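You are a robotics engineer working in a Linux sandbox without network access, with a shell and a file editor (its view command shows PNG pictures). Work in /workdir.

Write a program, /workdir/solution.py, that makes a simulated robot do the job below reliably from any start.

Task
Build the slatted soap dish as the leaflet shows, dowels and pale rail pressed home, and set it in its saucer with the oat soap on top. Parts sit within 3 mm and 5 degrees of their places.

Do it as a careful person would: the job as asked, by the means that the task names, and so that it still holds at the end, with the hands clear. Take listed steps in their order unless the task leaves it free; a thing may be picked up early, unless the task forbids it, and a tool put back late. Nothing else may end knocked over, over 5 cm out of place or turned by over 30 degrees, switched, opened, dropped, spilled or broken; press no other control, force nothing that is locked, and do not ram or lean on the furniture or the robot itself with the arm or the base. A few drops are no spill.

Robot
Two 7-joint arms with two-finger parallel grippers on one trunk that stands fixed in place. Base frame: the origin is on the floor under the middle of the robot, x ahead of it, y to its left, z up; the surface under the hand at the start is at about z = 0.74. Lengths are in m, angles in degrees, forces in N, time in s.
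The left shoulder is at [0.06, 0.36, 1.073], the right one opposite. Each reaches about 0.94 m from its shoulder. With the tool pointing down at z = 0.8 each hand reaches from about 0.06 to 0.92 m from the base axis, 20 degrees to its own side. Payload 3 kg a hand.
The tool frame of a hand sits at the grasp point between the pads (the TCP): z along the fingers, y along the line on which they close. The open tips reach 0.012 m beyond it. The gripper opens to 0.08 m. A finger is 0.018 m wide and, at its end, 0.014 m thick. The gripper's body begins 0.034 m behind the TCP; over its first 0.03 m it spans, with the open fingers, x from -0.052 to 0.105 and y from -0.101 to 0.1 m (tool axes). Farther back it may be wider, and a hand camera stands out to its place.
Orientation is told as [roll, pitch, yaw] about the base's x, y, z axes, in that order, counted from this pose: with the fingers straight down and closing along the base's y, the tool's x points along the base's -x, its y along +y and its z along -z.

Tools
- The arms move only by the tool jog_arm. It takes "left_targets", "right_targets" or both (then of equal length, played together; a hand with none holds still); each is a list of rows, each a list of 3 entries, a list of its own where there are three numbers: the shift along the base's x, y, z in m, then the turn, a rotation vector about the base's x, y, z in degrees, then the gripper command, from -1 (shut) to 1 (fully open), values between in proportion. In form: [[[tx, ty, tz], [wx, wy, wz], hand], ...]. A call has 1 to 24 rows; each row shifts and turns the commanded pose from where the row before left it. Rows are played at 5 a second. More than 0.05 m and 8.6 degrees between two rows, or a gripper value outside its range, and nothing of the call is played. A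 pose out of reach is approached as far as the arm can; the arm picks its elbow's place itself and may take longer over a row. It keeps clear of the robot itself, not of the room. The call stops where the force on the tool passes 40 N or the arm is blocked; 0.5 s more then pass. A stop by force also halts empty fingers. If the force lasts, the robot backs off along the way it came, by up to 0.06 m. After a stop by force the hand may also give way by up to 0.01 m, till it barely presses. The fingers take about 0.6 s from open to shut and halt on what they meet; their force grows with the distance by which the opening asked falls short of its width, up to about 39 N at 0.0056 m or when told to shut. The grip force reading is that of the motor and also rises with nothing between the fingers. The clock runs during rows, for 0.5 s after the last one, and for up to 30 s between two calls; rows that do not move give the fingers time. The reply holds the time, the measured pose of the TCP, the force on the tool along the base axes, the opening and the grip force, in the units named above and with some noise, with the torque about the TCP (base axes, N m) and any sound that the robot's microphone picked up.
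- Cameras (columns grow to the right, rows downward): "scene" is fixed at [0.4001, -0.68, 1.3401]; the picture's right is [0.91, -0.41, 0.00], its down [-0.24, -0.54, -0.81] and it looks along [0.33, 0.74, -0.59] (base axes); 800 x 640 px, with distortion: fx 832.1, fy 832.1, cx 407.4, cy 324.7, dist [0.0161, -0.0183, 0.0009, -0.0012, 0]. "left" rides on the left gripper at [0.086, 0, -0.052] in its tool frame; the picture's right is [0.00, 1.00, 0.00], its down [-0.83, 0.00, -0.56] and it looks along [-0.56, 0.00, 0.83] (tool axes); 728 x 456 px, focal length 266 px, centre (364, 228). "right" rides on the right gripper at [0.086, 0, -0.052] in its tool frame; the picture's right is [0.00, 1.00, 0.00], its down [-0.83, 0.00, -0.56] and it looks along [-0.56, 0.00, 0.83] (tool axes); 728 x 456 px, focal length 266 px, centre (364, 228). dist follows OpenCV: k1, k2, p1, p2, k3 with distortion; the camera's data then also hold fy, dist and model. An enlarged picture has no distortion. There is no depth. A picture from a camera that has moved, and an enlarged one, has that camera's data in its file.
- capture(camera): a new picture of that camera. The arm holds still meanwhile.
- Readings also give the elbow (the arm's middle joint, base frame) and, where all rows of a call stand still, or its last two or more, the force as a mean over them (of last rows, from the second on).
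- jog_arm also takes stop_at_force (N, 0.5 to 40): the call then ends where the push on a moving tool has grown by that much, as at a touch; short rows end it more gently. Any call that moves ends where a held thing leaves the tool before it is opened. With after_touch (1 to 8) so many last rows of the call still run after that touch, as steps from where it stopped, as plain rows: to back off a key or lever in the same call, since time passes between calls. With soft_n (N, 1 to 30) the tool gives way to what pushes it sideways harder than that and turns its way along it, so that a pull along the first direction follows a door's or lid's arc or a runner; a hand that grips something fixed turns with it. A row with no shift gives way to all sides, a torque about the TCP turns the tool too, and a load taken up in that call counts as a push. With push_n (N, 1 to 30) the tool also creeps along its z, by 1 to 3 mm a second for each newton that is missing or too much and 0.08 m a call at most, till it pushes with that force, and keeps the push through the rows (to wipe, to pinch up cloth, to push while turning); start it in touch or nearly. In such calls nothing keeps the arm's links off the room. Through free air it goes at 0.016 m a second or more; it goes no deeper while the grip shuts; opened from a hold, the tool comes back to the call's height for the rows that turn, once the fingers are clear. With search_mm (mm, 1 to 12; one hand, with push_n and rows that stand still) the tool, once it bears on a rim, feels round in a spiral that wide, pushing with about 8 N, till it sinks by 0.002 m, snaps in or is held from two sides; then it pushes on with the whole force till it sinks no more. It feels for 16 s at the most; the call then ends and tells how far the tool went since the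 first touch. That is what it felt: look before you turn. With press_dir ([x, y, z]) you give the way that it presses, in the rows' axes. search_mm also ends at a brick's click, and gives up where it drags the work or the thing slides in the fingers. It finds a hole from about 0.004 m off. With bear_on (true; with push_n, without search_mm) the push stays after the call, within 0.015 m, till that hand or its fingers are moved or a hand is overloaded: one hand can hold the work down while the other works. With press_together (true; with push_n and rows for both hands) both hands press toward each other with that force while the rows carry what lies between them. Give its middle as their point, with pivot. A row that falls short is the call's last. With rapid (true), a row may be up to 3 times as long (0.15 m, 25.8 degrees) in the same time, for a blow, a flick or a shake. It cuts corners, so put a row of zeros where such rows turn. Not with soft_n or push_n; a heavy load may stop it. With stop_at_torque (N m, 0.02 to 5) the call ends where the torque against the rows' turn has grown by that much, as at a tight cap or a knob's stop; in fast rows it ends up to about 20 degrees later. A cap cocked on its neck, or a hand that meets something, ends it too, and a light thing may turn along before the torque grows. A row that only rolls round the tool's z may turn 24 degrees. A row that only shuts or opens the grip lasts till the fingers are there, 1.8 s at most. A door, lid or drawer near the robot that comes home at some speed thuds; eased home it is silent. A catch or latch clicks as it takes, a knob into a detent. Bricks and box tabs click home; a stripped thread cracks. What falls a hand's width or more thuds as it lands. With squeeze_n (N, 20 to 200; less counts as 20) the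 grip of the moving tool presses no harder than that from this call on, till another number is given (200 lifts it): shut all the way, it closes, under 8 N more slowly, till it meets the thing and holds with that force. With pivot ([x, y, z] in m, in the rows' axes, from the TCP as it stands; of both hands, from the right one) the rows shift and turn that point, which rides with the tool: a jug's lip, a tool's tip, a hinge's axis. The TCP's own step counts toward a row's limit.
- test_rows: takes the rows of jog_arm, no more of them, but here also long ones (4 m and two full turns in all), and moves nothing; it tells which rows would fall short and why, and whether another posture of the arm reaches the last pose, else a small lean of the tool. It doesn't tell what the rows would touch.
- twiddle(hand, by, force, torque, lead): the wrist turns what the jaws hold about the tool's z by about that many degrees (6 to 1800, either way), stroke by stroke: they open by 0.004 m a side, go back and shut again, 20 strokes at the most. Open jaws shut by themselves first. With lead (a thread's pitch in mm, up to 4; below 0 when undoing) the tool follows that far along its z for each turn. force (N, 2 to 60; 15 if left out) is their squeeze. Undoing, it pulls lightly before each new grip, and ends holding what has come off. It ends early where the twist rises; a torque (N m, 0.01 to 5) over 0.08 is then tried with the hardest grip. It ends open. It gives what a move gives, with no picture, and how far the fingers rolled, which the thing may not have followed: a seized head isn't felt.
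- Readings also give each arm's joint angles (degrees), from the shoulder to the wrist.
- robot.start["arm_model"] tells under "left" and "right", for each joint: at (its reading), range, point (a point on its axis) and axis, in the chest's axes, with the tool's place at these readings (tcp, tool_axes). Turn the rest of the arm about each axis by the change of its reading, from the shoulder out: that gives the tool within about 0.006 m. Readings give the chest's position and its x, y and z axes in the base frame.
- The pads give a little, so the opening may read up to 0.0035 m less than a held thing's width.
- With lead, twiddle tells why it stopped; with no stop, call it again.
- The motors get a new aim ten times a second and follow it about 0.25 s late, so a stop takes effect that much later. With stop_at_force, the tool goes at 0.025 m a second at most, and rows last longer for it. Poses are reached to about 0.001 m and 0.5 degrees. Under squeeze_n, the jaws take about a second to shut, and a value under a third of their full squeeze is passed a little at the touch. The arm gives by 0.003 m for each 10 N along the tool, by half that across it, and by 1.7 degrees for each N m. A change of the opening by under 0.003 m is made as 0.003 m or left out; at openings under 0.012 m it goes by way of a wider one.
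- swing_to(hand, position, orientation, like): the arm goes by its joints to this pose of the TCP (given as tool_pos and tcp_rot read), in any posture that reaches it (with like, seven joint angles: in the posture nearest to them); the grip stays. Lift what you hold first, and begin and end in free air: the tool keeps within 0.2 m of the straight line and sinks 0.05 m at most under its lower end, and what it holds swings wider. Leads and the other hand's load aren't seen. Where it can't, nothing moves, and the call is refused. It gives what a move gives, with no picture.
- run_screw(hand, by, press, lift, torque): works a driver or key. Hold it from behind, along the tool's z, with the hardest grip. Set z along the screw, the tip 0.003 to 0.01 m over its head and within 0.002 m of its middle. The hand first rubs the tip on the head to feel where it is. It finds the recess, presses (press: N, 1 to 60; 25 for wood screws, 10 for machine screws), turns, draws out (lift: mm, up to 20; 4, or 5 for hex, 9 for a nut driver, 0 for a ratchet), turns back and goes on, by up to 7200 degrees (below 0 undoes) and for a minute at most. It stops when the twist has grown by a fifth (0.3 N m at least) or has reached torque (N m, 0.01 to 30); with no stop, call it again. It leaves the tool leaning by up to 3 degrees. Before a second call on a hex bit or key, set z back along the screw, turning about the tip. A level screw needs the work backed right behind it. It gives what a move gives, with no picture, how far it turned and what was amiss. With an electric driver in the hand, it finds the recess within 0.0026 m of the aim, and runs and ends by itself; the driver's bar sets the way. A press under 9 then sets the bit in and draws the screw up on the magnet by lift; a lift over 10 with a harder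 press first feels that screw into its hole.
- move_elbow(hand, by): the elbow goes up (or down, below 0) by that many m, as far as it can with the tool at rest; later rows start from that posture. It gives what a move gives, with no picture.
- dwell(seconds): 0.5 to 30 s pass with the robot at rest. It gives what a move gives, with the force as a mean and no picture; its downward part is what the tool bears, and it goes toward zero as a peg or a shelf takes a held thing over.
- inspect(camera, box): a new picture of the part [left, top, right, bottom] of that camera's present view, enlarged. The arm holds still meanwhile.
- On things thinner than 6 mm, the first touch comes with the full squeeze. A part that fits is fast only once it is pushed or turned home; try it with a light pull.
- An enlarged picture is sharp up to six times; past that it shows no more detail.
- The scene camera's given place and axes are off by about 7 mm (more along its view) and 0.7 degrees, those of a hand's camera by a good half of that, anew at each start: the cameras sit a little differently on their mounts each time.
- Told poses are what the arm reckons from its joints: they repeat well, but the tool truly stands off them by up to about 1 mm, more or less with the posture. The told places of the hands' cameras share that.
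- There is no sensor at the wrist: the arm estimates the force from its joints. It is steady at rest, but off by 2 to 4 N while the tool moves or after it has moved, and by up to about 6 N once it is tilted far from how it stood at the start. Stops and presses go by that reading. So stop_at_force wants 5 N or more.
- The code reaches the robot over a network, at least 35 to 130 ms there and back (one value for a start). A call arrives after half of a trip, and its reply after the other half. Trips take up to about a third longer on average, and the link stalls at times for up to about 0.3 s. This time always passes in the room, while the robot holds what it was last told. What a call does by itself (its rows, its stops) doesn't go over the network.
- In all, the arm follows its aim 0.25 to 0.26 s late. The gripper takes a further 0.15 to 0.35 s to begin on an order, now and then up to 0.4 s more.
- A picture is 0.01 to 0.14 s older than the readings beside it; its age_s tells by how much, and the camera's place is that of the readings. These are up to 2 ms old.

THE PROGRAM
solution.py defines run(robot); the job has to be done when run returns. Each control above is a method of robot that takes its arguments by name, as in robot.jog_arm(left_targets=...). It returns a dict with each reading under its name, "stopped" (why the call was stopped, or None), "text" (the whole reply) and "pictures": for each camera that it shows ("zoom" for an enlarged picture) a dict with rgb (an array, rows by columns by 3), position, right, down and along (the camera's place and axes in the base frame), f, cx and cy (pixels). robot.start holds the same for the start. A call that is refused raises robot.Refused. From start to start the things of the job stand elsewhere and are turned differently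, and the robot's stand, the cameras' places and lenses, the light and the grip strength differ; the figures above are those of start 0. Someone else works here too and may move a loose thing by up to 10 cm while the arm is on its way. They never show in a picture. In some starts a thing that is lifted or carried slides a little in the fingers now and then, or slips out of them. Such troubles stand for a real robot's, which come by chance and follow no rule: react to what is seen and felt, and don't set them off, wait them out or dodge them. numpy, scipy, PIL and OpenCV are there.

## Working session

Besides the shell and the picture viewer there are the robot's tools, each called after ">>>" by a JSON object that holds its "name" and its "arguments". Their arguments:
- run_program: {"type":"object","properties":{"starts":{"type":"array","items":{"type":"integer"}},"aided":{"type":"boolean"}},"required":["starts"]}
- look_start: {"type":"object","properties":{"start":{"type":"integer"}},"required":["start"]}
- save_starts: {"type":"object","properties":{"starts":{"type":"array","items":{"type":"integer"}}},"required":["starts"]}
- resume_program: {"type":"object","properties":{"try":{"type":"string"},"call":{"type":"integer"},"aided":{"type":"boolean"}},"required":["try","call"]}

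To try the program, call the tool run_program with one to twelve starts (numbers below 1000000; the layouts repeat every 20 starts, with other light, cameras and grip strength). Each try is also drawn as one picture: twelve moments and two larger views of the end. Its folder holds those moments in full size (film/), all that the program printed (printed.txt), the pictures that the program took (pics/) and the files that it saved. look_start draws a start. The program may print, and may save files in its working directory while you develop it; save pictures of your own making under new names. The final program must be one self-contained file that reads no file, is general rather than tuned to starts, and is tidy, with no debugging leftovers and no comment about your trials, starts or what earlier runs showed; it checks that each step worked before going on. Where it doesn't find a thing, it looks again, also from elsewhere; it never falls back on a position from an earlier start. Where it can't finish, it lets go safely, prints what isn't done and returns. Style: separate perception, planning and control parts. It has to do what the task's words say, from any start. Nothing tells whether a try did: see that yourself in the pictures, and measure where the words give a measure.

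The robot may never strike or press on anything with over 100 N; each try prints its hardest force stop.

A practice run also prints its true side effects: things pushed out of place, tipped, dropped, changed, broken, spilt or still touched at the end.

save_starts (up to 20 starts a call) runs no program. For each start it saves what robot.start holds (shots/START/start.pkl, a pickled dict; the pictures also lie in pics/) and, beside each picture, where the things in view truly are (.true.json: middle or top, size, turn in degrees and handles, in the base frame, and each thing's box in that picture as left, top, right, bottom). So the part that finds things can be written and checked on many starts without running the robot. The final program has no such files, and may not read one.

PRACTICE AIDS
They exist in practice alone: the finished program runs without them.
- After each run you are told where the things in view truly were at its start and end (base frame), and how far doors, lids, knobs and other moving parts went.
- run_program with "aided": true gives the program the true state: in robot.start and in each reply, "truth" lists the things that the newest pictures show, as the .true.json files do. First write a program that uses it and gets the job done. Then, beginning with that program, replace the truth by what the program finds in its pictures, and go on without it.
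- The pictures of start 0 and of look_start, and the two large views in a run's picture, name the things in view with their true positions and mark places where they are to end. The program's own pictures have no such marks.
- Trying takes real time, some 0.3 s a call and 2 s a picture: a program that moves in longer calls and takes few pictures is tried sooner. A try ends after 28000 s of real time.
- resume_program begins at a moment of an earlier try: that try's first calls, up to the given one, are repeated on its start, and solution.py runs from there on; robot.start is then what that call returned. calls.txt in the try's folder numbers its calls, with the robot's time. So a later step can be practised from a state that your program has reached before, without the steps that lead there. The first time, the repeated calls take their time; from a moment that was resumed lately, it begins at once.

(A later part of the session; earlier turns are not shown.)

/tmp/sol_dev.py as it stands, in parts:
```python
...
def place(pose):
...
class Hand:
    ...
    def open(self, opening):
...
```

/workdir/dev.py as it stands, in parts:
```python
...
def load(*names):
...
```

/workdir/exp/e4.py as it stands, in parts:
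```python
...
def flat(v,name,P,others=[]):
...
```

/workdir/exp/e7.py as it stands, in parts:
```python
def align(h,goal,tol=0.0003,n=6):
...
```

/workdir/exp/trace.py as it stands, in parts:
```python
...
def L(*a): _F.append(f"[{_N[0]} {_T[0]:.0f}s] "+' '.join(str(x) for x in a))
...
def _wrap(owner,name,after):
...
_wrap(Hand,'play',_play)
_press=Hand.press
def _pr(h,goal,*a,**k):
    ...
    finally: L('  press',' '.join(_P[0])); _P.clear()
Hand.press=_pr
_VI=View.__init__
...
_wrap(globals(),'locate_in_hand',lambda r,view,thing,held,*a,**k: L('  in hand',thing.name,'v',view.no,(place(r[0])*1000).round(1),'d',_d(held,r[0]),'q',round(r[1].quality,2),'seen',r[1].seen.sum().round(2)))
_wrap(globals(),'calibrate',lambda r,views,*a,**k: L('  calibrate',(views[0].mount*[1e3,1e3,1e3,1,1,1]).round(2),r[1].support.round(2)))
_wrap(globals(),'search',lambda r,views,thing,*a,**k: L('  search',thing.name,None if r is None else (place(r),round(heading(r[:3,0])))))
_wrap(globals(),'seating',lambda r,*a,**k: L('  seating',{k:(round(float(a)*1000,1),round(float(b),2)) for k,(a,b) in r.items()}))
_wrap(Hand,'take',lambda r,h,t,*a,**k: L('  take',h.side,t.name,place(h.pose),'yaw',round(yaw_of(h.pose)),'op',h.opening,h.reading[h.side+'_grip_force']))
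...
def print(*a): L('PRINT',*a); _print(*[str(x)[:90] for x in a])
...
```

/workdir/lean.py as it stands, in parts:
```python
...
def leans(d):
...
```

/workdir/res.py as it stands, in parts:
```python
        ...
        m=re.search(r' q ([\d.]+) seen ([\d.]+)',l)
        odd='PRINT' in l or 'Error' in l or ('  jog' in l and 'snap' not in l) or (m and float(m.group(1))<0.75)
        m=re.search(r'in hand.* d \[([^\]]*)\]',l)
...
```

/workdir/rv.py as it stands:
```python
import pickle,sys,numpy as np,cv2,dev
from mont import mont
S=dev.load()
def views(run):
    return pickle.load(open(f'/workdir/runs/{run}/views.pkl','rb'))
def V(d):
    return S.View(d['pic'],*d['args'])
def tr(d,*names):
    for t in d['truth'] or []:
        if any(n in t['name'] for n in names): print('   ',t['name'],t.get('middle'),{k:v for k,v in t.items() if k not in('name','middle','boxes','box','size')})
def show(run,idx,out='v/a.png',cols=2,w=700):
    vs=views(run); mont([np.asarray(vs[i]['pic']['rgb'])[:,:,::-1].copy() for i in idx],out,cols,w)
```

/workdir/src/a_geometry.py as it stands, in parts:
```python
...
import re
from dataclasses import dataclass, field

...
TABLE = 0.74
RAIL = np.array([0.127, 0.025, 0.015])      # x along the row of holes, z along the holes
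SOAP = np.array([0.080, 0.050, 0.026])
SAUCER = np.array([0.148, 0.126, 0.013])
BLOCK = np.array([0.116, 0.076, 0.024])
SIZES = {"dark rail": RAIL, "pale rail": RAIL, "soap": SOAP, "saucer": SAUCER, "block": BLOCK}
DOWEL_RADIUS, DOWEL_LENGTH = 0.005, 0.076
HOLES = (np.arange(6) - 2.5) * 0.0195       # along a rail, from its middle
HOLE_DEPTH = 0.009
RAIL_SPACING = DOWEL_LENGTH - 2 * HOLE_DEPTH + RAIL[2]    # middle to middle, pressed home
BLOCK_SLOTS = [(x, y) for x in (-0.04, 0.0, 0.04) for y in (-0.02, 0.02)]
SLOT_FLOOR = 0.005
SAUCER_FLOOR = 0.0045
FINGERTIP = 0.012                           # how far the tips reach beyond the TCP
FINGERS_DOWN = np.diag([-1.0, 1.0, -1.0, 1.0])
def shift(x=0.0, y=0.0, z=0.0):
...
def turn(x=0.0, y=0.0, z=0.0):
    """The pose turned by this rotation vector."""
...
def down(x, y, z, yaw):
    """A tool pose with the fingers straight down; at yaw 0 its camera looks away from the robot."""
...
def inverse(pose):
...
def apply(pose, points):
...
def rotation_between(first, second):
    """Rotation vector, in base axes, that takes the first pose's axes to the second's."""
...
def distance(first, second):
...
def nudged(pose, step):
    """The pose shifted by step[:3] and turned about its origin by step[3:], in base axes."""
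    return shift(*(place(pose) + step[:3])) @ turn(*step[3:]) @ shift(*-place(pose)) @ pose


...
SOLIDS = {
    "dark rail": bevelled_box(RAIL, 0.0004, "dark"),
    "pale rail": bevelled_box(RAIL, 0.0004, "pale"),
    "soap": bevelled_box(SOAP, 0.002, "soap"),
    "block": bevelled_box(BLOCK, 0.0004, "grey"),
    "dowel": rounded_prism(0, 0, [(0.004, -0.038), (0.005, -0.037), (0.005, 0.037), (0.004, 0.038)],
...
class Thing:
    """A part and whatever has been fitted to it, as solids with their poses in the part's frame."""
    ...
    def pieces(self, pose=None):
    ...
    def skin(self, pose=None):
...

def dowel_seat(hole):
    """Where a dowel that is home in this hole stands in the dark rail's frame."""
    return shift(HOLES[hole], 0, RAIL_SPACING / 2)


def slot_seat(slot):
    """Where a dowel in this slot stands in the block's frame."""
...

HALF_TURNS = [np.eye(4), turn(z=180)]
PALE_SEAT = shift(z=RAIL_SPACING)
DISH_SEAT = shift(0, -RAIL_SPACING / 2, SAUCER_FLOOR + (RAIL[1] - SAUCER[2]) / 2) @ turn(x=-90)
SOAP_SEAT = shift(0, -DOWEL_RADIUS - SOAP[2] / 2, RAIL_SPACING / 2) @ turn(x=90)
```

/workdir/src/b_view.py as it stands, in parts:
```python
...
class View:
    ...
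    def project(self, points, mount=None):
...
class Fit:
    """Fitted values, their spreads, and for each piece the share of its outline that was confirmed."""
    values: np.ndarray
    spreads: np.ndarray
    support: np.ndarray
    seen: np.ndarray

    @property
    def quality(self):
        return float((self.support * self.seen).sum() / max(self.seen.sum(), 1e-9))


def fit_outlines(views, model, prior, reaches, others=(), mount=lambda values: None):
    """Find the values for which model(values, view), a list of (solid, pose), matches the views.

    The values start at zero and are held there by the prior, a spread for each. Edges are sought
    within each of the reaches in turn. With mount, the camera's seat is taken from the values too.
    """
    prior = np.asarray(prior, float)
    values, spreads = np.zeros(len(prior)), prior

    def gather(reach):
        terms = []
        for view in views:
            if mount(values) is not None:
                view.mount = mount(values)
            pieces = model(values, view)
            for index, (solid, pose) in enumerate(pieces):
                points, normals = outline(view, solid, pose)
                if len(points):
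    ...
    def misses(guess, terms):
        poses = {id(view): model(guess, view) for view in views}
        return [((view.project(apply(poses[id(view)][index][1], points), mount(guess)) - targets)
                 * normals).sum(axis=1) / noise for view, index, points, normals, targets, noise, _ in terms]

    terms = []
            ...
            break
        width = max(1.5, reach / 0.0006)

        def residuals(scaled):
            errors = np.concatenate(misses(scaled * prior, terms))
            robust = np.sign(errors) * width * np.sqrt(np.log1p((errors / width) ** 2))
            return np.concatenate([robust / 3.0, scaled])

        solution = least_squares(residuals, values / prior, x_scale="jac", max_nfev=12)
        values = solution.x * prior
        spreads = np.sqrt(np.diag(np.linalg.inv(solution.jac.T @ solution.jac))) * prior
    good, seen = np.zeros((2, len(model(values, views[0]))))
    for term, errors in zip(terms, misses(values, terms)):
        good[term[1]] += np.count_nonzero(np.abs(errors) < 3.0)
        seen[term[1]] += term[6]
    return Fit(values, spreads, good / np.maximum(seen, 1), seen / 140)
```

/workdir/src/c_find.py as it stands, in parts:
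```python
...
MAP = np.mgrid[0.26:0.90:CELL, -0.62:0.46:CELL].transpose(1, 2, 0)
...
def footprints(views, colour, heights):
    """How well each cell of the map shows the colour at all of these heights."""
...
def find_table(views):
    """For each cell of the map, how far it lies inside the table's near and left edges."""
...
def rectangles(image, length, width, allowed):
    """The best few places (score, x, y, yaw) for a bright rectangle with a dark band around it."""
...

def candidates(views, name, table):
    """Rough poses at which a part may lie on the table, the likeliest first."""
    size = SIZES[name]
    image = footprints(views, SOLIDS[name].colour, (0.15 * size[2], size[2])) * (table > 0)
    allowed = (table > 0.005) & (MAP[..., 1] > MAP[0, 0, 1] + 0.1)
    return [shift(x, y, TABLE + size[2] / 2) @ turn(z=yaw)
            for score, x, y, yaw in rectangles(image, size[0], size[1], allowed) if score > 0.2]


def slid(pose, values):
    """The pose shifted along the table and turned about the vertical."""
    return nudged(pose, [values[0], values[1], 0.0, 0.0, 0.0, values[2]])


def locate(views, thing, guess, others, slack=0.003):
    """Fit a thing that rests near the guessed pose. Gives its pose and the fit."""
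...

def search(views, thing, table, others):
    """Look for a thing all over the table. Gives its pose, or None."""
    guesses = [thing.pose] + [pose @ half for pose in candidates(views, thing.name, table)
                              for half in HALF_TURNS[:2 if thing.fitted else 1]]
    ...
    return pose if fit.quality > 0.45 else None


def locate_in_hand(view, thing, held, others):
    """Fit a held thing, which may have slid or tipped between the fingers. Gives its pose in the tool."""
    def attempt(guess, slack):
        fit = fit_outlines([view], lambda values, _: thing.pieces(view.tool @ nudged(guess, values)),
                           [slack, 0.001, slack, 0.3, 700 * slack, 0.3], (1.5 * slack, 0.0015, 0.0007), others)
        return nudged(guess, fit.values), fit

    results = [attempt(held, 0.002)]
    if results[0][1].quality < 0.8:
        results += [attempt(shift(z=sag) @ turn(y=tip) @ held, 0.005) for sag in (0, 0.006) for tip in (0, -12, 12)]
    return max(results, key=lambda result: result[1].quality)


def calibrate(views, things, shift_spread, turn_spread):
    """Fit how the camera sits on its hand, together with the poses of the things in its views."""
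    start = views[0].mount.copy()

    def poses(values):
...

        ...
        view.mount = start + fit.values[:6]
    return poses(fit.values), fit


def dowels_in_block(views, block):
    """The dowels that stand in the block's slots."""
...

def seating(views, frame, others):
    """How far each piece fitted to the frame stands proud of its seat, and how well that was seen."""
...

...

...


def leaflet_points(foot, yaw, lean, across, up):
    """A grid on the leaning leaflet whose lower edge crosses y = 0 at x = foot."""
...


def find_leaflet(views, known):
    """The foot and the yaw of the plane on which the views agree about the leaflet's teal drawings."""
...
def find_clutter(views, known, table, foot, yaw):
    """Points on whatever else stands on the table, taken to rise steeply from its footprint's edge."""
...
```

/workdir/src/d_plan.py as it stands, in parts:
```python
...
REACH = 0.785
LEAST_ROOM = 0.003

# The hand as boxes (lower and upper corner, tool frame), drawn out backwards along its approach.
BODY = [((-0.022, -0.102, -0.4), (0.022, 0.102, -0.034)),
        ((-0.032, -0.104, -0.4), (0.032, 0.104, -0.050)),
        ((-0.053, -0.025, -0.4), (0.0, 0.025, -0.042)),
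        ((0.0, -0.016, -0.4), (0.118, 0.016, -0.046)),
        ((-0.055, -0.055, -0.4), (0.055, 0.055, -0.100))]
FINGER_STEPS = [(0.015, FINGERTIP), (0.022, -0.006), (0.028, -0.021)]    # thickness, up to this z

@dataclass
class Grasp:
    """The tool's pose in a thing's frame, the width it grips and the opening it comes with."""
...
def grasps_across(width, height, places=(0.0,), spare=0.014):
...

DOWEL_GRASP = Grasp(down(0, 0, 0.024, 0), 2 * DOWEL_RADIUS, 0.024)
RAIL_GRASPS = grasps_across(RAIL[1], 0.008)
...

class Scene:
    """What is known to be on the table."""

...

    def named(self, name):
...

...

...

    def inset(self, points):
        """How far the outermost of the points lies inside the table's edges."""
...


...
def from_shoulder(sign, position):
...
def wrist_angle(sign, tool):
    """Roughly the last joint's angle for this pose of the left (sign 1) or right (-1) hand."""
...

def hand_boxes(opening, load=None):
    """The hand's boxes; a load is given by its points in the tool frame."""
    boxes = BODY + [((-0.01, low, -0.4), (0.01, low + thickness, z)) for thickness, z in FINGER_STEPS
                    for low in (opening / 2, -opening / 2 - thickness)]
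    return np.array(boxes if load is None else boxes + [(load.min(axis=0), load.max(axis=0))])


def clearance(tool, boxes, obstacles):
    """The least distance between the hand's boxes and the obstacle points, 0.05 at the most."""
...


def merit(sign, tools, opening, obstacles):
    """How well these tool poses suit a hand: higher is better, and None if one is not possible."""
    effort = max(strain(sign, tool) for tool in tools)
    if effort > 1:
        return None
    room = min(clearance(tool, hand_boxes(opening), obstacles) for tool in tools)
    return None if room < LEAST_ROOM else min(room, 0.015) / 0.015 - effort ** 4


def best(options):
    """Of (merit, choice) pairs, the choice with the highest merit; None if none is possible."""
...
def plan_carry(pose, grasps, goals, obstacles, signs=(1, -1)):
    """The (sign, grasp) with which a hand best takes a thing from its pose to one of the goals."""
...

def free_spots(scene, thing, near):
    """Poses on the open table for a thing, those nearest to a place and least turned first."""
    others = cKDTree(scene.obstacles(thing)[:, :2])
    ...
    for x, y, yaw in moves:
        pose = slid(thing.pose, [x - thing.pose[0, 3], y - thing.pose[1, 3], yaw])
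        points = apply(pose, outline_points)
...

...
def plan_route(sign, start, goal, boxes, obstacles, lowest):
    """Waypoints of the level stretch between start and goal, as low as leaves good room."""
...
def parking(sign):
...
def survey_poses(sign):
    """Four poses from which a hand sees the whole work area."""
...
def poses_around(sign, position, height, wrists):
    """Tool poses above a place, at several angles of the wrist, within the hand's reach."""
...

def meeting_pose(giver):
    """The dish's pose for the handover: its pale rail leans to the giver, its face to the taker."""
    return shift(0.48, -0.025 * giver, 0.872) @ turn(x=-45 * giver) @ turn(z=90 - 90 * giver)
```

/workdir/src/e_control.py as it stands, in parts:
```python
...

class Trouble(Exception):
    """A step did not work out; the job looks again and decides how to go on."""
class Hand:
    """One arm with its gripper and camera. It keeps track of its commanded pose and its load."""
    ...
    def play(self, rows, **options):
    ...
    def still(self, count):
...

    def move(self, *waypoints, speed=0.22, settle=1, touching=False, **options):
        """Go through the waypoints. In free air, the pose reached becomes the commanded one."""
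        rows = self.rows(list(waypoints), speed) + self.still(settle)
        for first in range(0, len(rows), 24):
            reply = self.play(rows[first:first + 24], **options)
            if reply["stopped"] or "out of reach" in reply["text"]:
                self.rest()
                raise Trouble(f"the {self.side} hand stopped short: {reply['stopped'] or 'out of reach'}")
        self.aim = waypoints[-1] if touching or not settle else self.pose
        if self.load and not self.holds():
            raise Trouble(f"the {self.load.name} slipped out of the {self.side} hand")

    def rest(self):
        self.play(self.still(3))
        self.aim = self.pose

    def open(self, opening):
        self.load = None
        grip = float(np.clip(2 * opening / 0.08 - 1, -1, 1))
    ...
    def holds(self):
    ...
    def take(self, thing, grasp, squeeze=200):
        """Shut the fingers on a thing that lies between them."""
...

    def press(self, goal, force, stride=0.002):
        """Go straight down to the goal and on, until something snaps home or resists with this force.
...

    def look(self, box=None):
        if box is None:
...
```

```bash
cd /workdir && grep -v "locate\|in hand\|calibr\|search\|  jog\|take" runs/017_start6/trace.txt | cut -c1-330; python3 - <<'E'
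from lean import *
vs=views('017_start6'); x,top,fit=leans(vs[-1]); print('along',top[:,0].round(1),'across',top[:,1].round(1),fit.support.round(1)); tr(vs[-1],'slat','dark')
E
```

```text
[56 119s] hole 5 top shift along 0.0
[63 126s] align (-0.1,-0.3) (-0.2,-0.2) (-0.1,-0.3) (-0.1,-0.3) (0.4,0.9) (-0.1,-0.3)
[73 135s] push 10.3:0(0.0,0.5) 8.5:5(0.2,-0.1) 7.5:5(0.2,-0.1) 6.2:8(0.2,-0.2) 5.5:11(0.4,-0.1) 5.0:13(0.5,-0.3) 4.2:19(0.7,-0.3) 1.6:19(1.0,-0.3) 0.6:22(0.8,-0.4)S 0.6:26(0.8,-0.4)
[89 156s] hole 4 top shift along 0.0
[90 157s] align (0.1,0.0)
[101 167s] push 10.1:0(0.3,0.3) 8.5:2(0.1,0.3) 7.4:5(-0.1,0.0) 6.6:7(-0.1,0.1) 6.0:11(0.3,0.0) 4.9:16(0.5,-0.1) 4.4:18(0.4,-0.2) 2.7:18(0.7,-0.0) 0.9:17(0.7,-0.0)S 0.5:21(0.7,0.0) 0.4:24(0.9,-0.0)
[102 169s] side [0.9, 6.3, 23.6] 0.6913942619142806
[118 190s] hole 3 top shift along 1.9891614994361266
[121 193s] align (-0.1,-0.6) (0.1,0.4) (0.1,0.3)
[130 201s] push 10.4:-0(-0.1,-0.4) 8.3:2(-0.1,-0.4) 7.4:3(0.1,-0.4) 6.3:7(0.1,-0.2) 5.7:9(0.7,-0.2) 4.7:12(0.9,-0.2) 4.4:16(0.6,-0.4) 1.9:16(0.8,-0.4)S 0.6:20(1.1,-0.2)
[131 203s] back [-2.3, -0.9, 16.0] -0.18795962001308184
[138 214s]   seating {5: (-0.0, 1.0), 4: (0.3, 0.95), 3: (0.4, 1.0)}
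[152 235s] hole 2 top shift along -1.9893038228481872
[156 239s] align (-0.8,0.1) (0.4,-0.2) (-0.9,0.1) (-0.2,0.1)
[166 248s] push 10.5:2(0.0,0.1) 8.5:1(-0.1,0.1) 7.4:3(-0.1,0.0) 6.5:7(0.1,0.1) 5.9:10(0.2,-0.2) 5.1:13(0.3,-0.2) 4.2:17(0.5,-0.2) 1.6:15(0.7,-0.2)S 0.7:17(0.8,-0.2) 0.7:22(1.0,-0.2)
[181 267s] Traceback (most recent call last):
  File "solution.py", line 1309, in run
    try: _run(_R(robot))
         ~~~~^^^^^^^^^^^
  File "solution.py", line 1343, in _run
    tool = job.bring(h, job.frame, [dowel_seat(hole)], HOLE_DEPTH, 0.02, CLOSE_UP)
  File "solution.py", line 1041, in bring
    self.sight(target, view)
    ~~~~~~~~~~^^^^^^^^^^^^^^
  File "solution.py", line 947, in sight
    raise Trouble(f"the {thing.name} is not where it was")
<run_path>.Trouble: the dark rail is not where it was

[181 267s] cpu 14.422395202
along [-0.1  0.   0.  -0.2  0.  -0.4] across [-0.7 -0.  -0.  -0.4 -0.  -0.6] [0.5 0.  0.  1.  0.  0. ]
    dark rail None {'centre': [0.418, 0.219, 0.747], 'yaw': 70.0, 'tilt': 0, 'foot_top_z': [0.74, 0.755]}
    slat dowel None {'centre': [0.408, 0.191, 0.784], 'yaw': 112.0, 'tilt': 1, 'foot_top_z': [0.746, 0.822]}
    slat dowel None {'centre': [0.401, 0.173, 0.784], 'yaw': 111.0, 'tilt': 1, 'foot_top_z': [0.746, 0.822]}
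    slat dowel None {'centre': [0.422, 0.229, 0.784], 'yaw': 112.0, 'tilt': 2, 'foot_top_z': [0.746, 0.822]}
    slat dowel None {'centre': [0.415, 0.209, 0.784], 'yaw': 112.0, 'tilt': 1, 'foot_top_z': [0.746, 0.822]}
    slat dowel None {'centre': [0.661, 0.173, 0.783], 'yaw': 73.0, 'tilt': 0, 'foot_top_z': [0.745, 0.821]}
    slat dowel None {'centre': [0.445, 0.239, 0.79], 'yaw': 69.0, 'tilt': 7, 'foot_top_z': [0.752, 0.829]}
```

```bash
cd /workdir && grep "locate\|in hand\|  jog\|take" runs/017_start6/trace.txt | tail -12 | cut -c1-250; tail -16 runs/017_start6/calls.txt | tr '\n' ';'; python3 held.py 17; python3 - <<'E'
from lean import *
vs=views('017_start6')
for i in range(len(vs)-4,len(vs)): print(i,S.place(vs[i]['args'][0])); tr(vs[i],'dark')
x,top,fit=leans(vs[23]); print('along',top[:,0].round(1),'across',top[:,1].round(1),fit.support.round(1)); tr(vs[23],'slat')
show('017_start6',[23,len(vs)-3,len(vs)-2,len(vs)-1])
E
```

```text
[145 227s]   take left dowel [0.6237 0.1856 0.8071] yaw -150 op 0.01 37.8
[149 231s]   in hand dowel v 25 [-0.7  0.4 24. ] d [-0.2  0.2 -0.1 -0.1 -0.2  0. ] q 1.0 seen 0.46
[149 231s]   locate dark rail v 25 [0.4303 0.2147 0.7475] -121.8 d [-0.1  0.6 -0.3] q 0.92 seen 0.86
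[151 233s]   in hand dowel v 26 [-0.3  0.5 23.8] d [ 0.4  0.1 -0.2  0.1  0.1 -0. ] q 1.0 seen 0.36
[151 233s]   locate dark rail v 26 [0.4304 0.2149 0.7475] -121.9 d [ 0.2  0.2 -0.1] q 1.0 seen 0.81
[164 247s]   jog left [0.4368 0.225  0.8094] op 0.01 F [-1.0, -0.8, 14.4]  ['heard: snap']
[172 256s]   locate dowel v 27 [0.6499 0.1352 0.783 ] -120.0 d [-0.1 -0.1  0. ] q 0.95 seen 0.68
[175 260s]   take left dowel [0.6498 0.1359 0.8071] yaw -120 op 0.0098 37.4
[179 265s]   in hand dowel v 28 [-0.5  0.7 39.3] d [ 0.1  0.2 15.2 -0.1  7.4  0. ] q 0.76 seen 0.74
[179 265s]   locate dark rail v 28 [0.429  0.2153 0.7475] -122.7 d [-1.4  0.4 -0.9] q 0.97 seen 0.84
[181 267s]   in hand dowel v 29 [-0.8  0.5 40.3] d [-0.3 -0.2  1.   0.2 -0.6 -0. ] q 1.0 seen 0.42
[181 267s]   locate dark rail v 29 [0.4298 0.2161 0.7475] -121.9 d [0.8 0.7 0.8] q 0.06 seen 0.86
166 248.5 s jog_arm;167 249.9 s jog_arm;168 251.1 s jog_arm;169 252.6 s jog_arm;170 253.6 s jog_arm;171 256.2 s jog_arm;172 256.2 s capture;173 257.2 s jog_arm;174 259.3 s jog_arm;175 260.4 s jog_arm;176 261.6 s jog_arm;177 263.6 s jog_arm;178 264.9 s jog_arm;179 265.0 s inspect;180 267.3 s jog_arm;181 267.3 s inspect;017_start6 15sl(-0.4,24.0)T1 16sl(-1.0,23.4) 18sl(-1.4,24.6) 19sl(-1.5,24.9) 21sl(-0.1,23.5)T1 22sl(-0.1,24.3) 25sl(-0.7,24.9) 26sl(-0.4,24.6)
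26 [0.4352 0.2231 0.8216]
    dark rail None {'centre': [0.43, 0.215, 0.747], 'yaw': 58.0, 'tilt': 0, 'foot_top_z': [0.74, 0.755]}
27 [0.65   0.1348 0.8565]
    dark rail None {'centre': [0.429, 0.216, 0.747], 'yaw': 57.0, 'tilt': 0, 'foot_top_z': [0.74, 0.755]}
28 [0.4627 0.2297 0.8293]
    dark rail None {'centre': [0.429, 0.216, 0.747], 'yaw': 57.0, 'tilt': 0, 'foot_top_z': [0.74, 0.755]}
29 [0.448  0.2443 0.8357]
    dark rail None {'centre': [0.418, 0.219, 0.747], 'yaw': 70.0, 'tilt': 0, 'foot_top_z': [0.74, 0.755]}
along [-0.6 -1.1 -0.9  0.   0.   1.1] across [-0.7 -0.6 -0.7 -0.  -0.   0.7] [1. 1. 1. 0. 0. 0.]
    slat dowel None {'centre': [0.415, 0.19, 0.784], 'yaw': 100.0, 'tilt': 1, 'foot_top_z': [0.746, 0.822]}
    slat dowel None {'centre': [0.405, 0.173, 0.784], 'yaw': 99.0, 'tilt': 1, 'foot_top_z': [0.746, 0.822]}
    slat dowel None {'centre': [0.623, 0.185, 0.783], 'yaw': 73.0, 'tilt': 0, 'foot_top_z': [0.745, 0.821]}
    slat dowel None {'centre': [0.425, 0.206, 0.784], 'yaw': 100.0, 'tilt': 1, 'foot_top_z': [0.746, 0.822]}
    slat dowel None {'centre': [0.661, 0.173, 0.783], 'yaw': 73.0, 'tilt': 0, 'foot_top_z': [0.745, 0.821]}
    slat dowel None {'centre': [0.649, 0.135, 0.783], 'yaw': 73.0, 'tilt': 0, 'foot_top_z': [0.745, 0.821]}
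```

View /workdir/v/a.png

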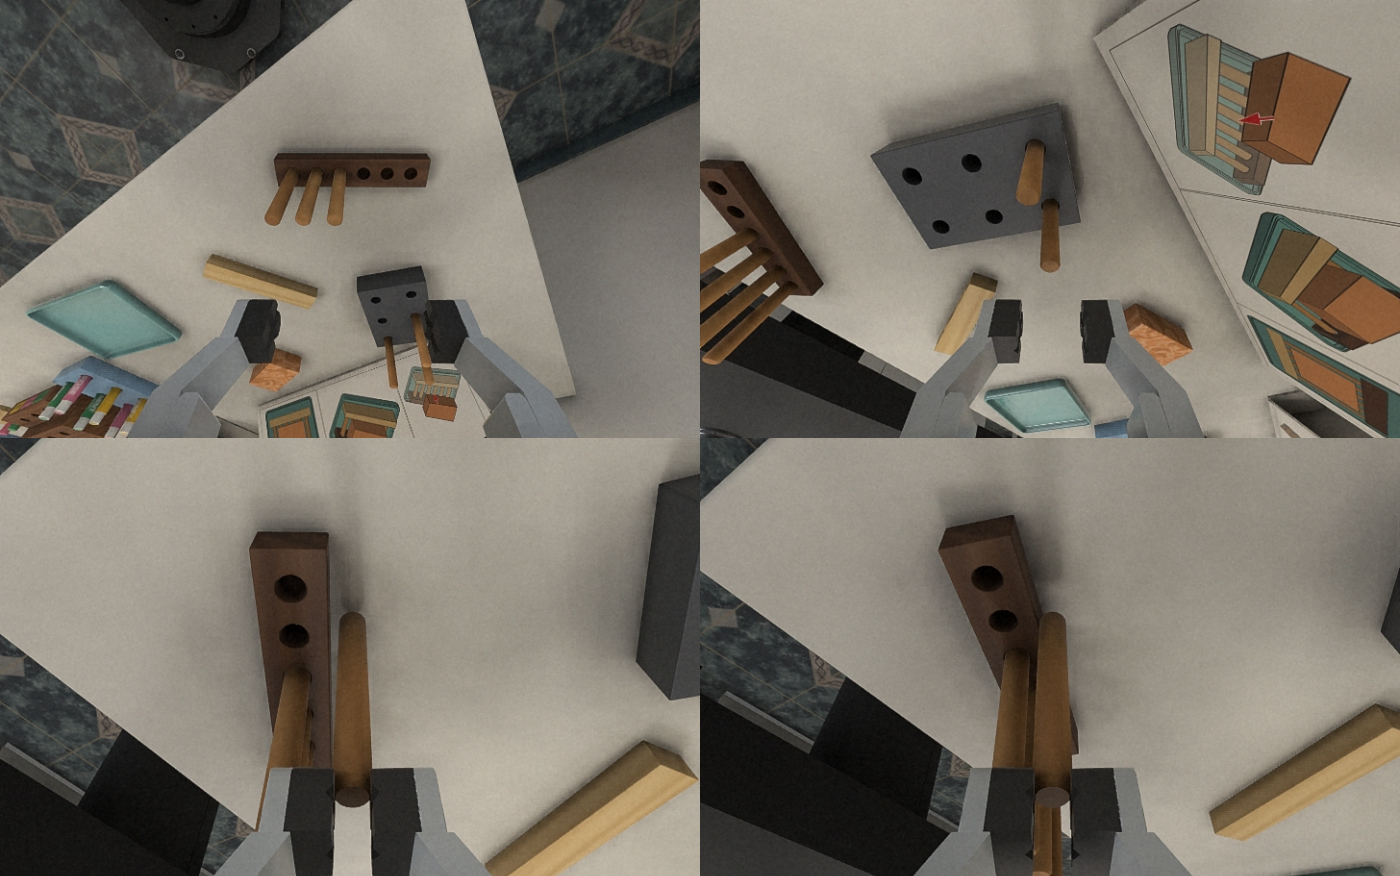

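```bash
cd /workdir && python3 - <<'E'
import glob,re,numpy as np
D=[];P=[]
for f in glob.glob('runs/01[3457]_start*/trace.txt'):
    last=None
    for l in open(f):
        if 'in hand' in l: last=l.split('in hand ')[1][:4]
        if (' press ' in l or ' push ' in l) and 'S' in l:
            r=[(float(a),float(b),s) for a,b,s in re.findall(r'(-?[\d.]+):(-?\d+)\([^)]*\)(S?)',l)]
            k=[i for i,x in enumerate(r) if x[2]][0]
            (D if last=='dowe' else P).append((f.split('/')[1],r[:k+1],r[-1]))
for lim in (8,7.5,7,6.5): print(lim,sorted([max([b for a,b,s in r if a>lim] or [0]) for _,r,_ in D])[-8:])
print('dowel peak',sorted(max(b for a,b,s in r) for _,r,_ in D)); print('end',sorted(e[0] for _,_,e in D))
for n,r,e in P: print(n,[(a,b) for a,b,s in r])
E
python3 - <<'E'
from rv import *
vs=views('015_start10'); 
ims=[np.asarray(vs[i]['pic']['rgb'])[:,:,::-1].copy() for i in (33,)]
print([ (i,round(v['args'][1],3)) for i,v in enumerate(vs) if v['args'][1]<0.012 and v['pic']['f']<300])
vs=views('015_start8'); print([ (i,round(v['args'][1],3)) for i,v in enumerate(vs) if v['args'][1]<0.012 and v['pic']['f']<300])
E
```

```text
8 [4.0, 4.0, 4.0, 5.0, 5.0, 5.0, 5.0, 5.0]
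7.5 [5.0, 5.0, 5.0, 6.0, 6.0, 7.0, 8.0, 8.0]
7 [6.0, 6.0, 7.0, 8.0, 8.0, 8.0, 9.0, 10.0]
6.5 [8.0, 9.0, 9.0, 9.0, 10.0, 11.0, 11.0, 13.0]
dowel peak [15.0, 15.0, 15.0, 16.0, 16.0, 16.0, 16.0, 16.0, 16.0, 16.0, 16.0, 16.0, 16.0, 16.0, 16.0, 17.0, 17.0, 17.0, 17.0, 17.0, 17.0, 17.0, 18.0, 18.0, 18.0, 18.0, 18.0, 18.0, 18.0, 18.0, 18.0, 19.0, 19.0, 19.0, 19.0, 19.0, 19.0, 19.0, 19.0, 20.0, 20.0, 20.0, 20.0, 20.0, 20.0, 21.0, 21.0, 22.0]
end [-0.7, -0.5, -0.3, -0.3, -0.3, -0.2, -0.1, -0.1, -0.1, -0.0, -0.0, 0.1, 0.1, 0.1, 0.1, 0.1, 0.2, 0.2, 0.2, 0.3, 0.3, 0.3, 0.3, 0.3, 0.4, 0.4, 0.4, 0.4, 0.5, 0.5, 0.5, 0.5, 0.6, 0.6, 0.6, 0.6, 0.6, 0.7, 0.7, 0.7, 1.2, 1.3, 1.3, 1.3, 1.4, 1.6, 1.7, 1.8]
015_start6 [(8.3, 1.0), (6.3, 1.0), (4.3, 0.0), (2.4, -0.0), (1.7, 3.0), (1.5, 7.0), (0.5, 10.0)]
015_start8 [(8.3, 0.0), (6.3, -0.0), (3.5, -1.0), (2.2, -1.0), (1.3, 1.0), (1.1, 5.0), (0.2, 7.0)]
014_start0 [(8.7, 2.0), (6.4, 3.0), (4.1, 2.0), (2.4, 2.0), (1.3, 5.0), (1.2, 9.0), (1.2, 13.0), (1.0, 17.0), (0.9, 21.0), (0.1, 21.0)]
015_start4 [(8.4, 1.0), (7.3, 2.0), (4.2, 1.0), (1.9, 1.0), (1.5, 2.0), (1.4, 8.0), (1.3, 11.0), (1.2, 15.0), (0.5, 18.0)]
[]
[]
```

```bash
cd /workdir && python3 - <<'E'
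p='src/b_view.py'
s=open(p).read()
s=s.replace('''    within each of the reaches in turn. With mount, the camera's seat is taken from the values too.
    """
    prior = np.asarray(prior, float)
    values, spreads = np.zeros(len(prior)), prior
''','''    within each of the reaches in turn. With mount, the camera's seat is taken from the values too.
    One more value is fitted along with them: the pixels by which blur swells all outlines.
    """
    prior = np.append(prior, 0.5)
    values = np.zeros(len(prior))
''')
s=s.replace('''        return [((view.project(apply(poses[id(view)][index][1], points), mount(guess)) - targets)
                 * normals).sum(axis=1) / noise for view, index, points, normals, targets, noise, _ in terms]
''','''        return [(((view.project(apply(poses[id(view)][index][1], points), mount(guess)) - targets) * normals)
                 .sum(axis=1) + guess[-1]) / noise for view, index, points, normals, targets, noise, _ in terms]
''')
s=s.replace('''        solution = least_squares(residuals, values / prior, x_scale="jac", max_nfev=12)
        values = solution.x * prior
        spreads = np.sqrt(np.diag(np.linalg.inv(solution.jac.T @ solution.jac))) * prior
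''','''        values = least_squares(residuals, values / prior, x_scale="jac", max_nfev=12).x * prior
''')
s=s.replace('return Fit(values, spreads, good','return Fit(values[:-1], good')
s=s.replace('''    """Fitted values, their spreads, and for each piece the share of its outline that was confirmed."""
    values: np.ndarray
    spreads: np.ndarray
''','''    """Fitted values, and for each piece how much of its outline was in sight and what share of that matched."""
    values: np.ndarray
''')
open(p,'w').write(s)
p='src/a_geometry.py'
s=open(p).read()
s=s.replace("@ turn(*step[3:]) @","@ turn(*step[3:6]) @")
open(p,'w').write(s)
p='src/c_find.py'
s=open(p).read()
old=s[s.index('def locate_in_hand'):s.index('def calibrate')]
new='''def locate_in_hand(view, thing, held, others):
    """Fit a held thing, which may have slid or tipped between the fingers. Gives its pose in the tool."""
    def attempt(guess, prior, reach):
        fit = fit_outlines([view], lambda values, _: thing.pieces(view.tool @ nudged(guess, values)), prior,
                           (reach, 0.0012, 0.0007), others)
        return nudged(guess, fit.values), fit

    firm = attempt(held, [0.001, 0.001, 0.0003, 0.2, 0.2, 0.3], 0.003)
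    if firm[1].quality > 0.95:
        return firm
    loose = max((attempt(turn(y=tip) @ shift(z=sag) @ held, [0.001, 0.001, 0.004, 0.2, 4.0, 0.3], 0.005)
                 for sag in (0, 0.007, 0.014) for tip in (0, -8, 8, -16, 16)), key=lambda result: result[1].quality)
    return loose if loose[1].quality > firm[1].quality + 0.06 else firm


'''
s=s.replace(old,new)
open(p,'w').write(s)
E
cat > t8.py <<'E'
from rv import *
import re,time,glob
for run in ['014_start0','015_start1','015_start4','015_start6','015_start8','015_start10','017_start6']:
    vs=views(run); out=[]; 
    for l in open(f'runs/{run}/trace.txt'):
        m=re.search(r'take \w+ dowel \[([^\]]*)\]',l)
        if m: z=float(m.group(1).split()[2])-0.783; held=S.shift(z=z)@S.FINGERS_DOWN; out.append('| %.1f'%(z*1000))
        m=re.search(r'in hand dowel v (\d+)',l)
        if m:
            v=V(vs[int(m.group(1))]); 
            oth=[(S.SOLIDS['dowel'],S.shift(*t['centre'])) for t in vs[int(m.group(1))]['truth'] if t['name']=='slat dowel' and t['centre'][2]<0.7855]
            held,fit=S.locate_in_hand(v,S.Thing('dowel',np.eye(4)),held,oth)
            out.append('(%.1f,%.1f,%.1f t%.1f q%.2f)'%(*S.place(held)*1000,np.degrees(-held[0,2]),fit.quality))
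    print(run,' '.join(out))
E
time python3 t8.py
```

```text
014_start0 | 23.9 (-0.1,0.0,23.9 t-0.0 q1.00) (0.1,0.0,23.9 t0.0 q1.00) | 23.8 (0.3,0.4,23.8 t0.0 q1.00) (0.8,0.3,23.8 t0.0 q1.00) | 24.3 (-0.1,0.2,24.3 t-0.0 q1.00) (0.0,0.5,24.3 t0.0 q1.00) | 23.8 (-0.3,0.4,23.8 t-0.0 q1.00) (0.1,0.3,23.8 t0.0 q1.00) | 24.1 (-0.4,0.2,24.1 t-0.0 q1.00) (0.0,0.2,24.1 t0.0 q1.00) | 24.7 (-0.3,0.1,24.7 t-0.0 q1.00) (-0.1,0.3,24.7 t-0.0 q1.00)
015_start1 | 24.6 (-0.1,1.1,24.6 t0.0 q1.00) (-0.2,1.3,24.6 t-0.0 q0.83) | 23.8 (0.2,1.3,23.7 t-0.4 q0.97) (-3.1,3.5,23.4 t-8.3 q1.00) (0.3,0.9,23.8 t-0.3 q1.00) (-10.2,2.9,35.0 t-15.4 q0.35) (-4.7,1.3,38.5 t-10.6 q0.70) (-17.1,2.3,41.9 t-25.3 q0.43) (-5.0,1.2,43.4 t-15.4 q0.58) (-16.7,1.5,41.4 t-30.6 q0.09) (-3.1,1.0,45.3 t-19.7 q0.60) (-3.1,1.0,45.3 t-19.7 q0.00)
015_start4 | 23.7 (0.2,0.1,23.7 t0.0 q1.00) (0.7,0.2,23.7 t0.0 q1.00) | 24.1 (0.2,0.1,24.1 t0.0 q1.00) (0.2,0.0,24.1 t0.0 q1.00) | 23.9 (-0.4,0.2,23.8 t-0.0 q1.00) (0.1,0.0,23.8 t-0.0 q1.00) | 23.5 (-0.3,0.1,23.5 t-0.0 q1.00) (0.2,0.1,23.5 t-0.0 q1.00) | 23.8 (-0.7,0.2,23.7 t-0.0 q1.00) (0.1,-0.1,23.7 t-0.0 q1.00) | 23.9 (-0.4,-0.2,23.9 t-0.0 q1.00) (0.1,-0.1,23.9 t-0.0 q1.00)
015_start6 | 23.9 (-0.8,0.4,23.8 t-0.0 q1.00) (-0.8,0.5,23.8 t-0.0 q1.00) | 24.4 (-0.9,0.3,24.3 t-0.0 q1.00) (-0.9,0.6,24.3 t-0.0 q1.00) | 24.8 (-0.4,0.7,24.8 t-0.0 q1.00) (-0.9,0.6,24.7 t-0.0 q1.00) | 23.8 (-0.2,0.1,23.8 t-0.0 q1.00) (0.0,0.1,23.8 t-0.0 q1.00) | 25.0 (-0.8,0.3,24.9 t-0.0 q1.00) (-0.8,0.8,24.9 t-0.0 q1.00) | 24.4 (0.0,0.5,24.4 t0.0 q1.00) (0.1,0.4,24.4 t-0.0 q1.00)
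015_start8 | 24.2 (0.2,0.8,24.2 t0.0 q1.00) (0.7,0.3,24.3 t0.0 q0.95) (-1.1,0.7,24.1 t-0.0 q1.00) (-1.1,0.4,24.1 t-0.0 q0.98) | 24.4 (-0.4,0.3,24.4 t-0.0 q1.00) (-0.4,0.7,24.4 t-0.0 q0.98) | 24.0 (-0.4,0.5,24.0 t-0.0 q1.00) (-0.1,0.5,24.0 t-0.0 q1.00) | 24.3 (-0.0,0.3,24.3 t-0.0 q1.00) (-0.1,0.5,24.3 t-0.0 q1.00) | 24.0 (-0.6,0.4,24.0 t-0.0 q1.00) (-0.6,0.4,23.9 t-0.0 q1.00) | 24.0 (0.9,0.5,24.1 t0.0 q1.00) (0.8,0.4,24.0 t0.0 q1.00)
015_start10 | 23.7 (-0.6,0.1,23.7 t-0.0 q1.00) (-0.1,0.1,23.7 t-0.0 q1.00) | 23.7 (0.5,0.3,23.7 t0.0 q1.00) (0.7,0.2,23.7 t0.0 q1.00) | 24.5 (-0.2,0.4,24.5 t-0.0 q1.00) (0.1,0.0,24.5 t-0.0 q1.00) | 23.9 (-0.9,0.1,23.8 t-0.0 q0.98) (-0.2,0.1,23.8 t-0.0 q1.00) | 24.1 (-0.1,0.6,24.1 t-0.0 q1.00) (-0.0,0.1,24.1 t-0.0 q1.00) | 23.8 (-0.6,0.1,23.7 t-0.0 q1.00) (-0.1,0.4,23.8 t-0.0 q1.00) (2.7,0.2,23.9 t0.1 q1.00) (2.7,0.5,23.9 t0.1 q1.00)
017_start6 | 24.2 (-1.0,0.3,24.1 t-0.0 q1.00) (-1.1,0.4,24.1 t-0.0 q1.00) | 24.6 (-1.2,0.3,24.5 t-0.0 q1.00) (-1.1,0.2,24.5 t-0.0 q1.00) | 23.8 (-0.2,0.3,23.8 t-0.0 q1.00) (-0.3,0.2,23.8 t-0.0 q1.00) | 24.1 (-0.8,0.4,24.0 t-0.0 q1.00) (-0.6,0.5,24.0 t-0.0 q1.00) | 24.1 (0.0,0.0,24.1 t-0.0 q0.00) (4.1,0.5,32.5 t7.2 q0.97)
real	0m7.269s
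user	0m7.228s
sys	0m0.240s
```

```bash
cd /workdir && cp -r src src_v1 && python3 - <<'E'
def sub(p,a,b,new):
    s=open(p).read(); i=s.index(a); j=s.index(b,i) if b else len(s)
    open(p,'w').write(s[:i]+new+s[j:])
def rep(p,a,b):
    s=open(p).read(); assert a in s,a; open(p,'w').write(s.replace(a,b))
A,B,C,D,E_='src/a_geometry.py','src/b_view.py','src/c_find.py','src/d_plan.py','src/e_control.py'
rep(A,'import re\n','')
rep(A,'dataclass, field','dataclass')
rep(A,'''def dowel_seat(hole):''','''def laid_down(thing, pose, floor=TABLE):
    """The pose in which a thing rests on the floor with the same side up as in the given pose."""
    axis = np.abs(pose[2, :3]).argmax()
    swing, _ = Rotation.align_vectors([[0, 0, 1]], [pose[:3, axis] * np.sign(pose[2, axis])])
    level = nudged(pose, [0, 0, 0, *swing.as_rotvec(degrees=True)])
    lowest = min(apply(own, solid.corners)[:, 2].min() for solid, own in thing.pieces(level))
    return shift(z=floor - lowest) @ level


def dowel_seat(hole):''')
sub(A,'HALF_TURNS =',None,'''HALF_TURNS = [np.eye(4), turn(z=180)]
PALE_SEAT = shift(z=RAIL_SPACING)
DISH_TURNS = [half @ flip for half in HALF_TURNS for flip in (np.eye(4), PALE_SEAT @ turn(x=180))]
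DISH_SEATS = [shift(0, -RAIL_SPACING / 2, SAUCER_FLOOR + (RAIL[1] - SAUCER[2]) / 2) @ turn(x=-90) @ way
              for way in DISH_TURNS]                                        # in the saucer's frame
SOAP_SEATS = [way @ shift(0, -DOWEL_RADIUS - SOAP[2] / 2, RAIL_SPACING / 2) @ turn(x=90)
              for way in DISH_TURNS]                                        # in the dark rail's frame
''')
sub(C,'def candidates','def slid','''def candidates(views, colour, size, table):
    """Rough poses at which a box of this colour and size may lie on the table, the likeliest first."""
    image = footprints(views, colour, (0.15 * size[2], size[2])) * (table > 0)
    allowed = (table > 0.005) & (MAP[..., 1] > MAP[0, 0, 1] + 0.1)
    return [shift(x, y, TABLE + size[2] / 2) @ turn(z=yaw)
            for score, x, y, yaw in rectangles(image, size[0], size[1], allowed) if score > 0.2]


''')
sub(C,'def search','def locate_in_hand','''def search(views, thing, table, others, likely=()):
    """Look for a thing at the likely poses and all over the table. Gives its pose, or None."""
    colour, size = SOLIDS[thing.name].colour, SIZES[thing.name]
    guesses = list(likely) + [pose @ half for pose in candidates(views, colour, size, table)
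                              for half in HALF_TURNS[:2 if thing.fitted else 1]]
    if "pale rail" in thing.fitted:
        guesses += [pose @ turn(x=side) for pose in candidates(views, colour, size[[0, 2, 1]], table)
                    for side in (90, -90)]
    pose, fit = max((locate(views, thing, guess, others, 0.005) for guess in guesses), default=(None, None),
                    key=lambda result: result[1].quality * min(1.0, result[1].seen.sum()))
    return pose if fit and fit.quality > 0.45 else None


''')
sub(C,'def locate_in_hand','def calibrate','''def locate_in_hand(view, thing, held, others):
    """Fit a held thing, which may have slid or tipped between the fingers. Gives its pose in the tool."""
    def attempt(guess, prior, reach):
        def pose(values):
            return shift(*values[:3]) @ turn(*values[3:6]) @ guess

        fit = fit_outlines([view], lambda values, _: thing.pieces(view.tool @ pose(values)), prior,
                           (reach, 0.0012, 0.0007), others)
        return pose(fit.values), fit

    firm = attempt(held, [0.0008, 0.0008, 0.0003, 0.1, 0.4, 0.3], 0.003)
    if firm[1].quality > 0.93:
        return firm
    loose = max((attempt(turn(y=tip) @ shift(z=sag) @ held, [0.001, 0.001, 0.004, 0.2, 4.0, 0.3], 0.005)
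                 for sag in (0, 0.007, 0.014) for tip in (0, -8, 8, -16, 16)), key=lambda result: result[1].quality)
    return loose if loose[1].quality > firm[1].quality + 0.06 else firm


''')
sub(C,'def seating','def leaflet_points','''def dowel_leans(view, frame, others):
    """For each dowel of the frame, how far its top stands off along and across the rail."""
    def model(values, _):
        return [(SOLIDS["dowel"], frame.pose @ shift(x + values[3 * hole]) @ turn(*values[3 * hole + 1:][:2])
                 @ shift(z=RAIL_SPACING / 2)) for hole, x in enumerate(HOLES)]

    fit = fit_outlines([view], model, [0.0005, 1.5, 1.5] * len(HOLES), (0.005, 0.002, 0.001),
                       frame.pieces()[:1] + others)
    tops = np.array([place(inverse(frame.pose) @ pose @ shift(z=DOWEL_LENGTH / 2))
                     for _, pose in model(fit.values, view)])
    return tops[:, :2] - np.outer(HOLES, [1, 0]), fit


def pale_gaps(view, frame, others):
    """How far the pale rail stands proud of its seat over the first and the last dowel."""
    solid, seat = frame.fitted["pale rail"]

    def model(values, _):
        return [(solid, frame.pose @ seat @ shift(values[0], 0, values[1]) @ turn(y=values[2]))]

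    fit = fit_outlines([view], model, [0.001, 0.004, 3.0], (0.008, 0.003, 0.001), frame.pieces()[:-1] + others)
    return fit.values[1] - np.radians(fit.values[2]) * HOLES[[0, -1]], fit


''')
sub(D,'DOWEL_GRASP =','class Scene','''def moved_grasps(poses, grasps):
    return [Grasp(pose @ grasp.tool, grasp.width, grasp.opening) for pose in poses for grasp in grasps]


DOWEL_GRASPS = grasps_across(2 * DOWEL_RADIUS, 0.024)
RAIL_GRASPS = grasps_across(RAIL[1], 0.008)
RAIL_END_GRASPS = grasps_across(RAIL[1], 0.008, (0.0, -0.025, 0.025, -0.045, 0.045))
SOAP_GRASPS = grasps_across(SOAP[1], 0.0115, spare=0.012)
UPRIGHT_GRASPS = moved_grasps(DISH_TURNS, grasps_across(RAIL[1], RAIL_SPACING + 0.0075)[:1])
LEDGE_GRASPS = moved_grasps([way @ turn(x=90) for way in DISH_TURNS],
                            grasps_across(RAIL[2], DOWEL_RADIUS + 0.0015 + FINGERTIP))


def grasps_for(thing):
    """The grasps by which a thing, as far as it is built, can be moved about."""
    if "pale rail" in thing.fitted:
        return UPRIGHT_GRASPS + LEDGE_GRASPS
    if thing.fitted:
        return moved_grasps([dowel_seat(min(thing.fitted, key=lambda hole: abs(HOLES[hole])))], DOWEL_GRASPS)
    return SOAP_GRASPS if thing.name == "soap" else RAIL_END_GRASPS


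''')
sub(D,'def hand_boxes','def clearance','''def hand_boxes(opening, load=None):
    """The hand's boxes. A load is given by its points in the tool frame, and is left room to sag."""
    boxes = BODY + [((-0.01, low, -0.4), (0.01, low + thickness, z)) for thickness, z in FINGER_STEPS
                    for low in (opening / 2, -opening / 2 - thickness)]
    return np.array(boxes if load is None else boxes + [(load.min(axis=0), load.max(axis=0) + [0, 0, 0.015])])


''')
rep(D,'''    if effort > 1:
        return None
''','''    if effort > 1 or max(tool[2, 2] for tool in tools) > -0.6:
        return None
''')
rep(D,'''def free_spots(scene, thing, near):
    """Poses on the open table for a thing, those nearest to a place and least turned first."""''','''def plan_drag(scene, thing, grasps):
    """How fingertips on a hemmed-in thing draw it to where it can be gripped: sign, first and last tool pose."""
    obstacles = scene.obstacles(thing)
    others, rim = cKDTree(obstacles[:, :2]), thing.skin()[::3]
    least = min(0.015, others.query(rim[:, :2])[0].min()) - 0.002
    tools = [thing.pose @ down(0, 0, SIZES[thing.name][2] / 2 + FINGERTIP, yaw) for yaw in (90, -90)]
    for length in (0.04, 0.06, 0.09):
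        options = []
        for angle in range(0, 360, 30):
            path = [shift(*turn(z=angle)[:3, 0] * length * share) for share in np.linspace(0, 1, 5)]
            end = path[-1] @ thing.pose
            ease = max((merit(sign, [end @ grasp.tool], grasp.opening, obstacles) or -1)
                       for sign in (1, -1) for grasp in grasps)
            if ease > 0 and scene.inset(apply(path[-1], rim)) > 0.015 and all(
                    others.query(apply(step, rim)[:, :2])[0].min() > least for step in path):
                for sign, tool in itertools.product((1, -1), tools):
                    value = merit(sign, [step @ tool for step in path], DRAG_OPENING, obstacles)
                    options.append((None if value is None else value + ease, (sign, tool, path[-1] @ tool)))
        if best(options):
            return best(options)
    return None


def free_spots(scene, thing, resting, near):
    """Poses like the resting one on the open table, those nearest to a place and least turned first."""''')
rep(D,"pose = slid(thing.pose, [x - thing.pose[0, 3], y - thing.pose[1, 3], yaw])","pose = slid(resting, [x - resting[0, 3], y - resting[1, 3], yaw])")
rep(D,"LEAST_ROOM = 0.003\n","LEAST_ROOM = 0.003\nDRAG_OPENING = 0.03\n")
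sub(D,'def meeting_pose',None,'''def meeting_pose(giver):
    """The giver's tool pose for the handover: it leans the dish's face toward the other hand."""
    return shift(0.48, 0.032 * giver, 0.929) @ turn(x=-45 * giver) @ FINGERS_DOWN


def taking_grasp(giver, dish_pose):
    """The other hand's grasp on the ledge of the lower rail of a dish that is held out to it."""
    facing = turn(x=45 * giver) @ FINGERS_DOWN
    return min(LEDGE_GRASPS, key=lambda grasp: np.linalg.norm(rotation_between(facing, dish_pose @ grasp.tool))
               + 100 * (dish_pose @ grasp.tool)[2, 3])


def misfit(pose, goals):
    """The distance and the angle between a pose and the nearest of the goals."""
    return min(((distance(pose, goal), float(np.linalg.norm(rotation_between(pose, goal)))) for goal in goals),
               key=lambda errors: errors[0] + errors[1] / 1000)
''')
sub(E_,'    def move(self','    def rest','''    def move(self, *waypoints, speed=0.22, settle=1, touching=False, **options):
        """Go through the waypoints. In free air, the pose reached becomes the commanded one."""
        rows = self.rows(list(waypoints), speed) + self.still(settle)
        for first in range(0, len(rows), 24):
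            reply = self.play(rows[first:first + 24], **options)
            if reply["stopped"] or "out of reach" in reply["text"]:
                self.rest()
                self.check_load()
                raise Trouble(f"the {self.side} hand stopped short: {reply['stopped'] or 'out of reach'}")
        self.aim = waypoints[-1] if touching or not settle else self.pose
        self.check_load()

    def check_load(self):
        if self.load and not self.holds():
            name, self.load = self.load.name, None
            raise Trouble(f"the {name} slipped out of the {self.side} hand")

''')
sub(E_,'    def press(self','    def look','''    def align(self, goal):
        """Nudge the tool until it stands right over the goal, as its joints move in small jerks."""
        for _ in range(5):
            error = place(goal)[:2] - place(self.pose)[:2]
            if np.linalg.norm(error) < 0.00035:
                break
            self.move(nudged(self.aim, [*0.7 * error, 0.0, *rotation_between(self.pose, goal)]),
                      speed=0.02, settle=0, touching=True)

    def bear(self, goal, force, mouth=np.inf):
        """Go straight down to the goal and on, until something snaps home or resists with this force.

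        While the tool is higher above the goal than the mouth, it pushes lightly only. The arm
        yields outward under load, which the strides make up for. Gives whether a snap was heard
        and how far above the goal the tool ended.
        """
        outward = from_shoulder(self.sign, place(goal))
        outward = outward / np.linalg.norm(outward)
        unloaded, push, allowed_for, snapped = self.lift, 0.0, 0.0, False
        for _ in range(40):
            error = place(goal) - place(self.pose)
            limit = min(force, LIGHT_FORCE) if -error[2] > mouth else force
            if push >= limit - 1 or error[2] > 0.006:
                break
            steer = 0.5 * error[:2] * (np.linalg.norm(error[:2]) > 0.0007) - SAG * (push - allowed_for) * outward
            depth = float(np.clip((limit - push) * 0.0004, 0.0008, 0.002))
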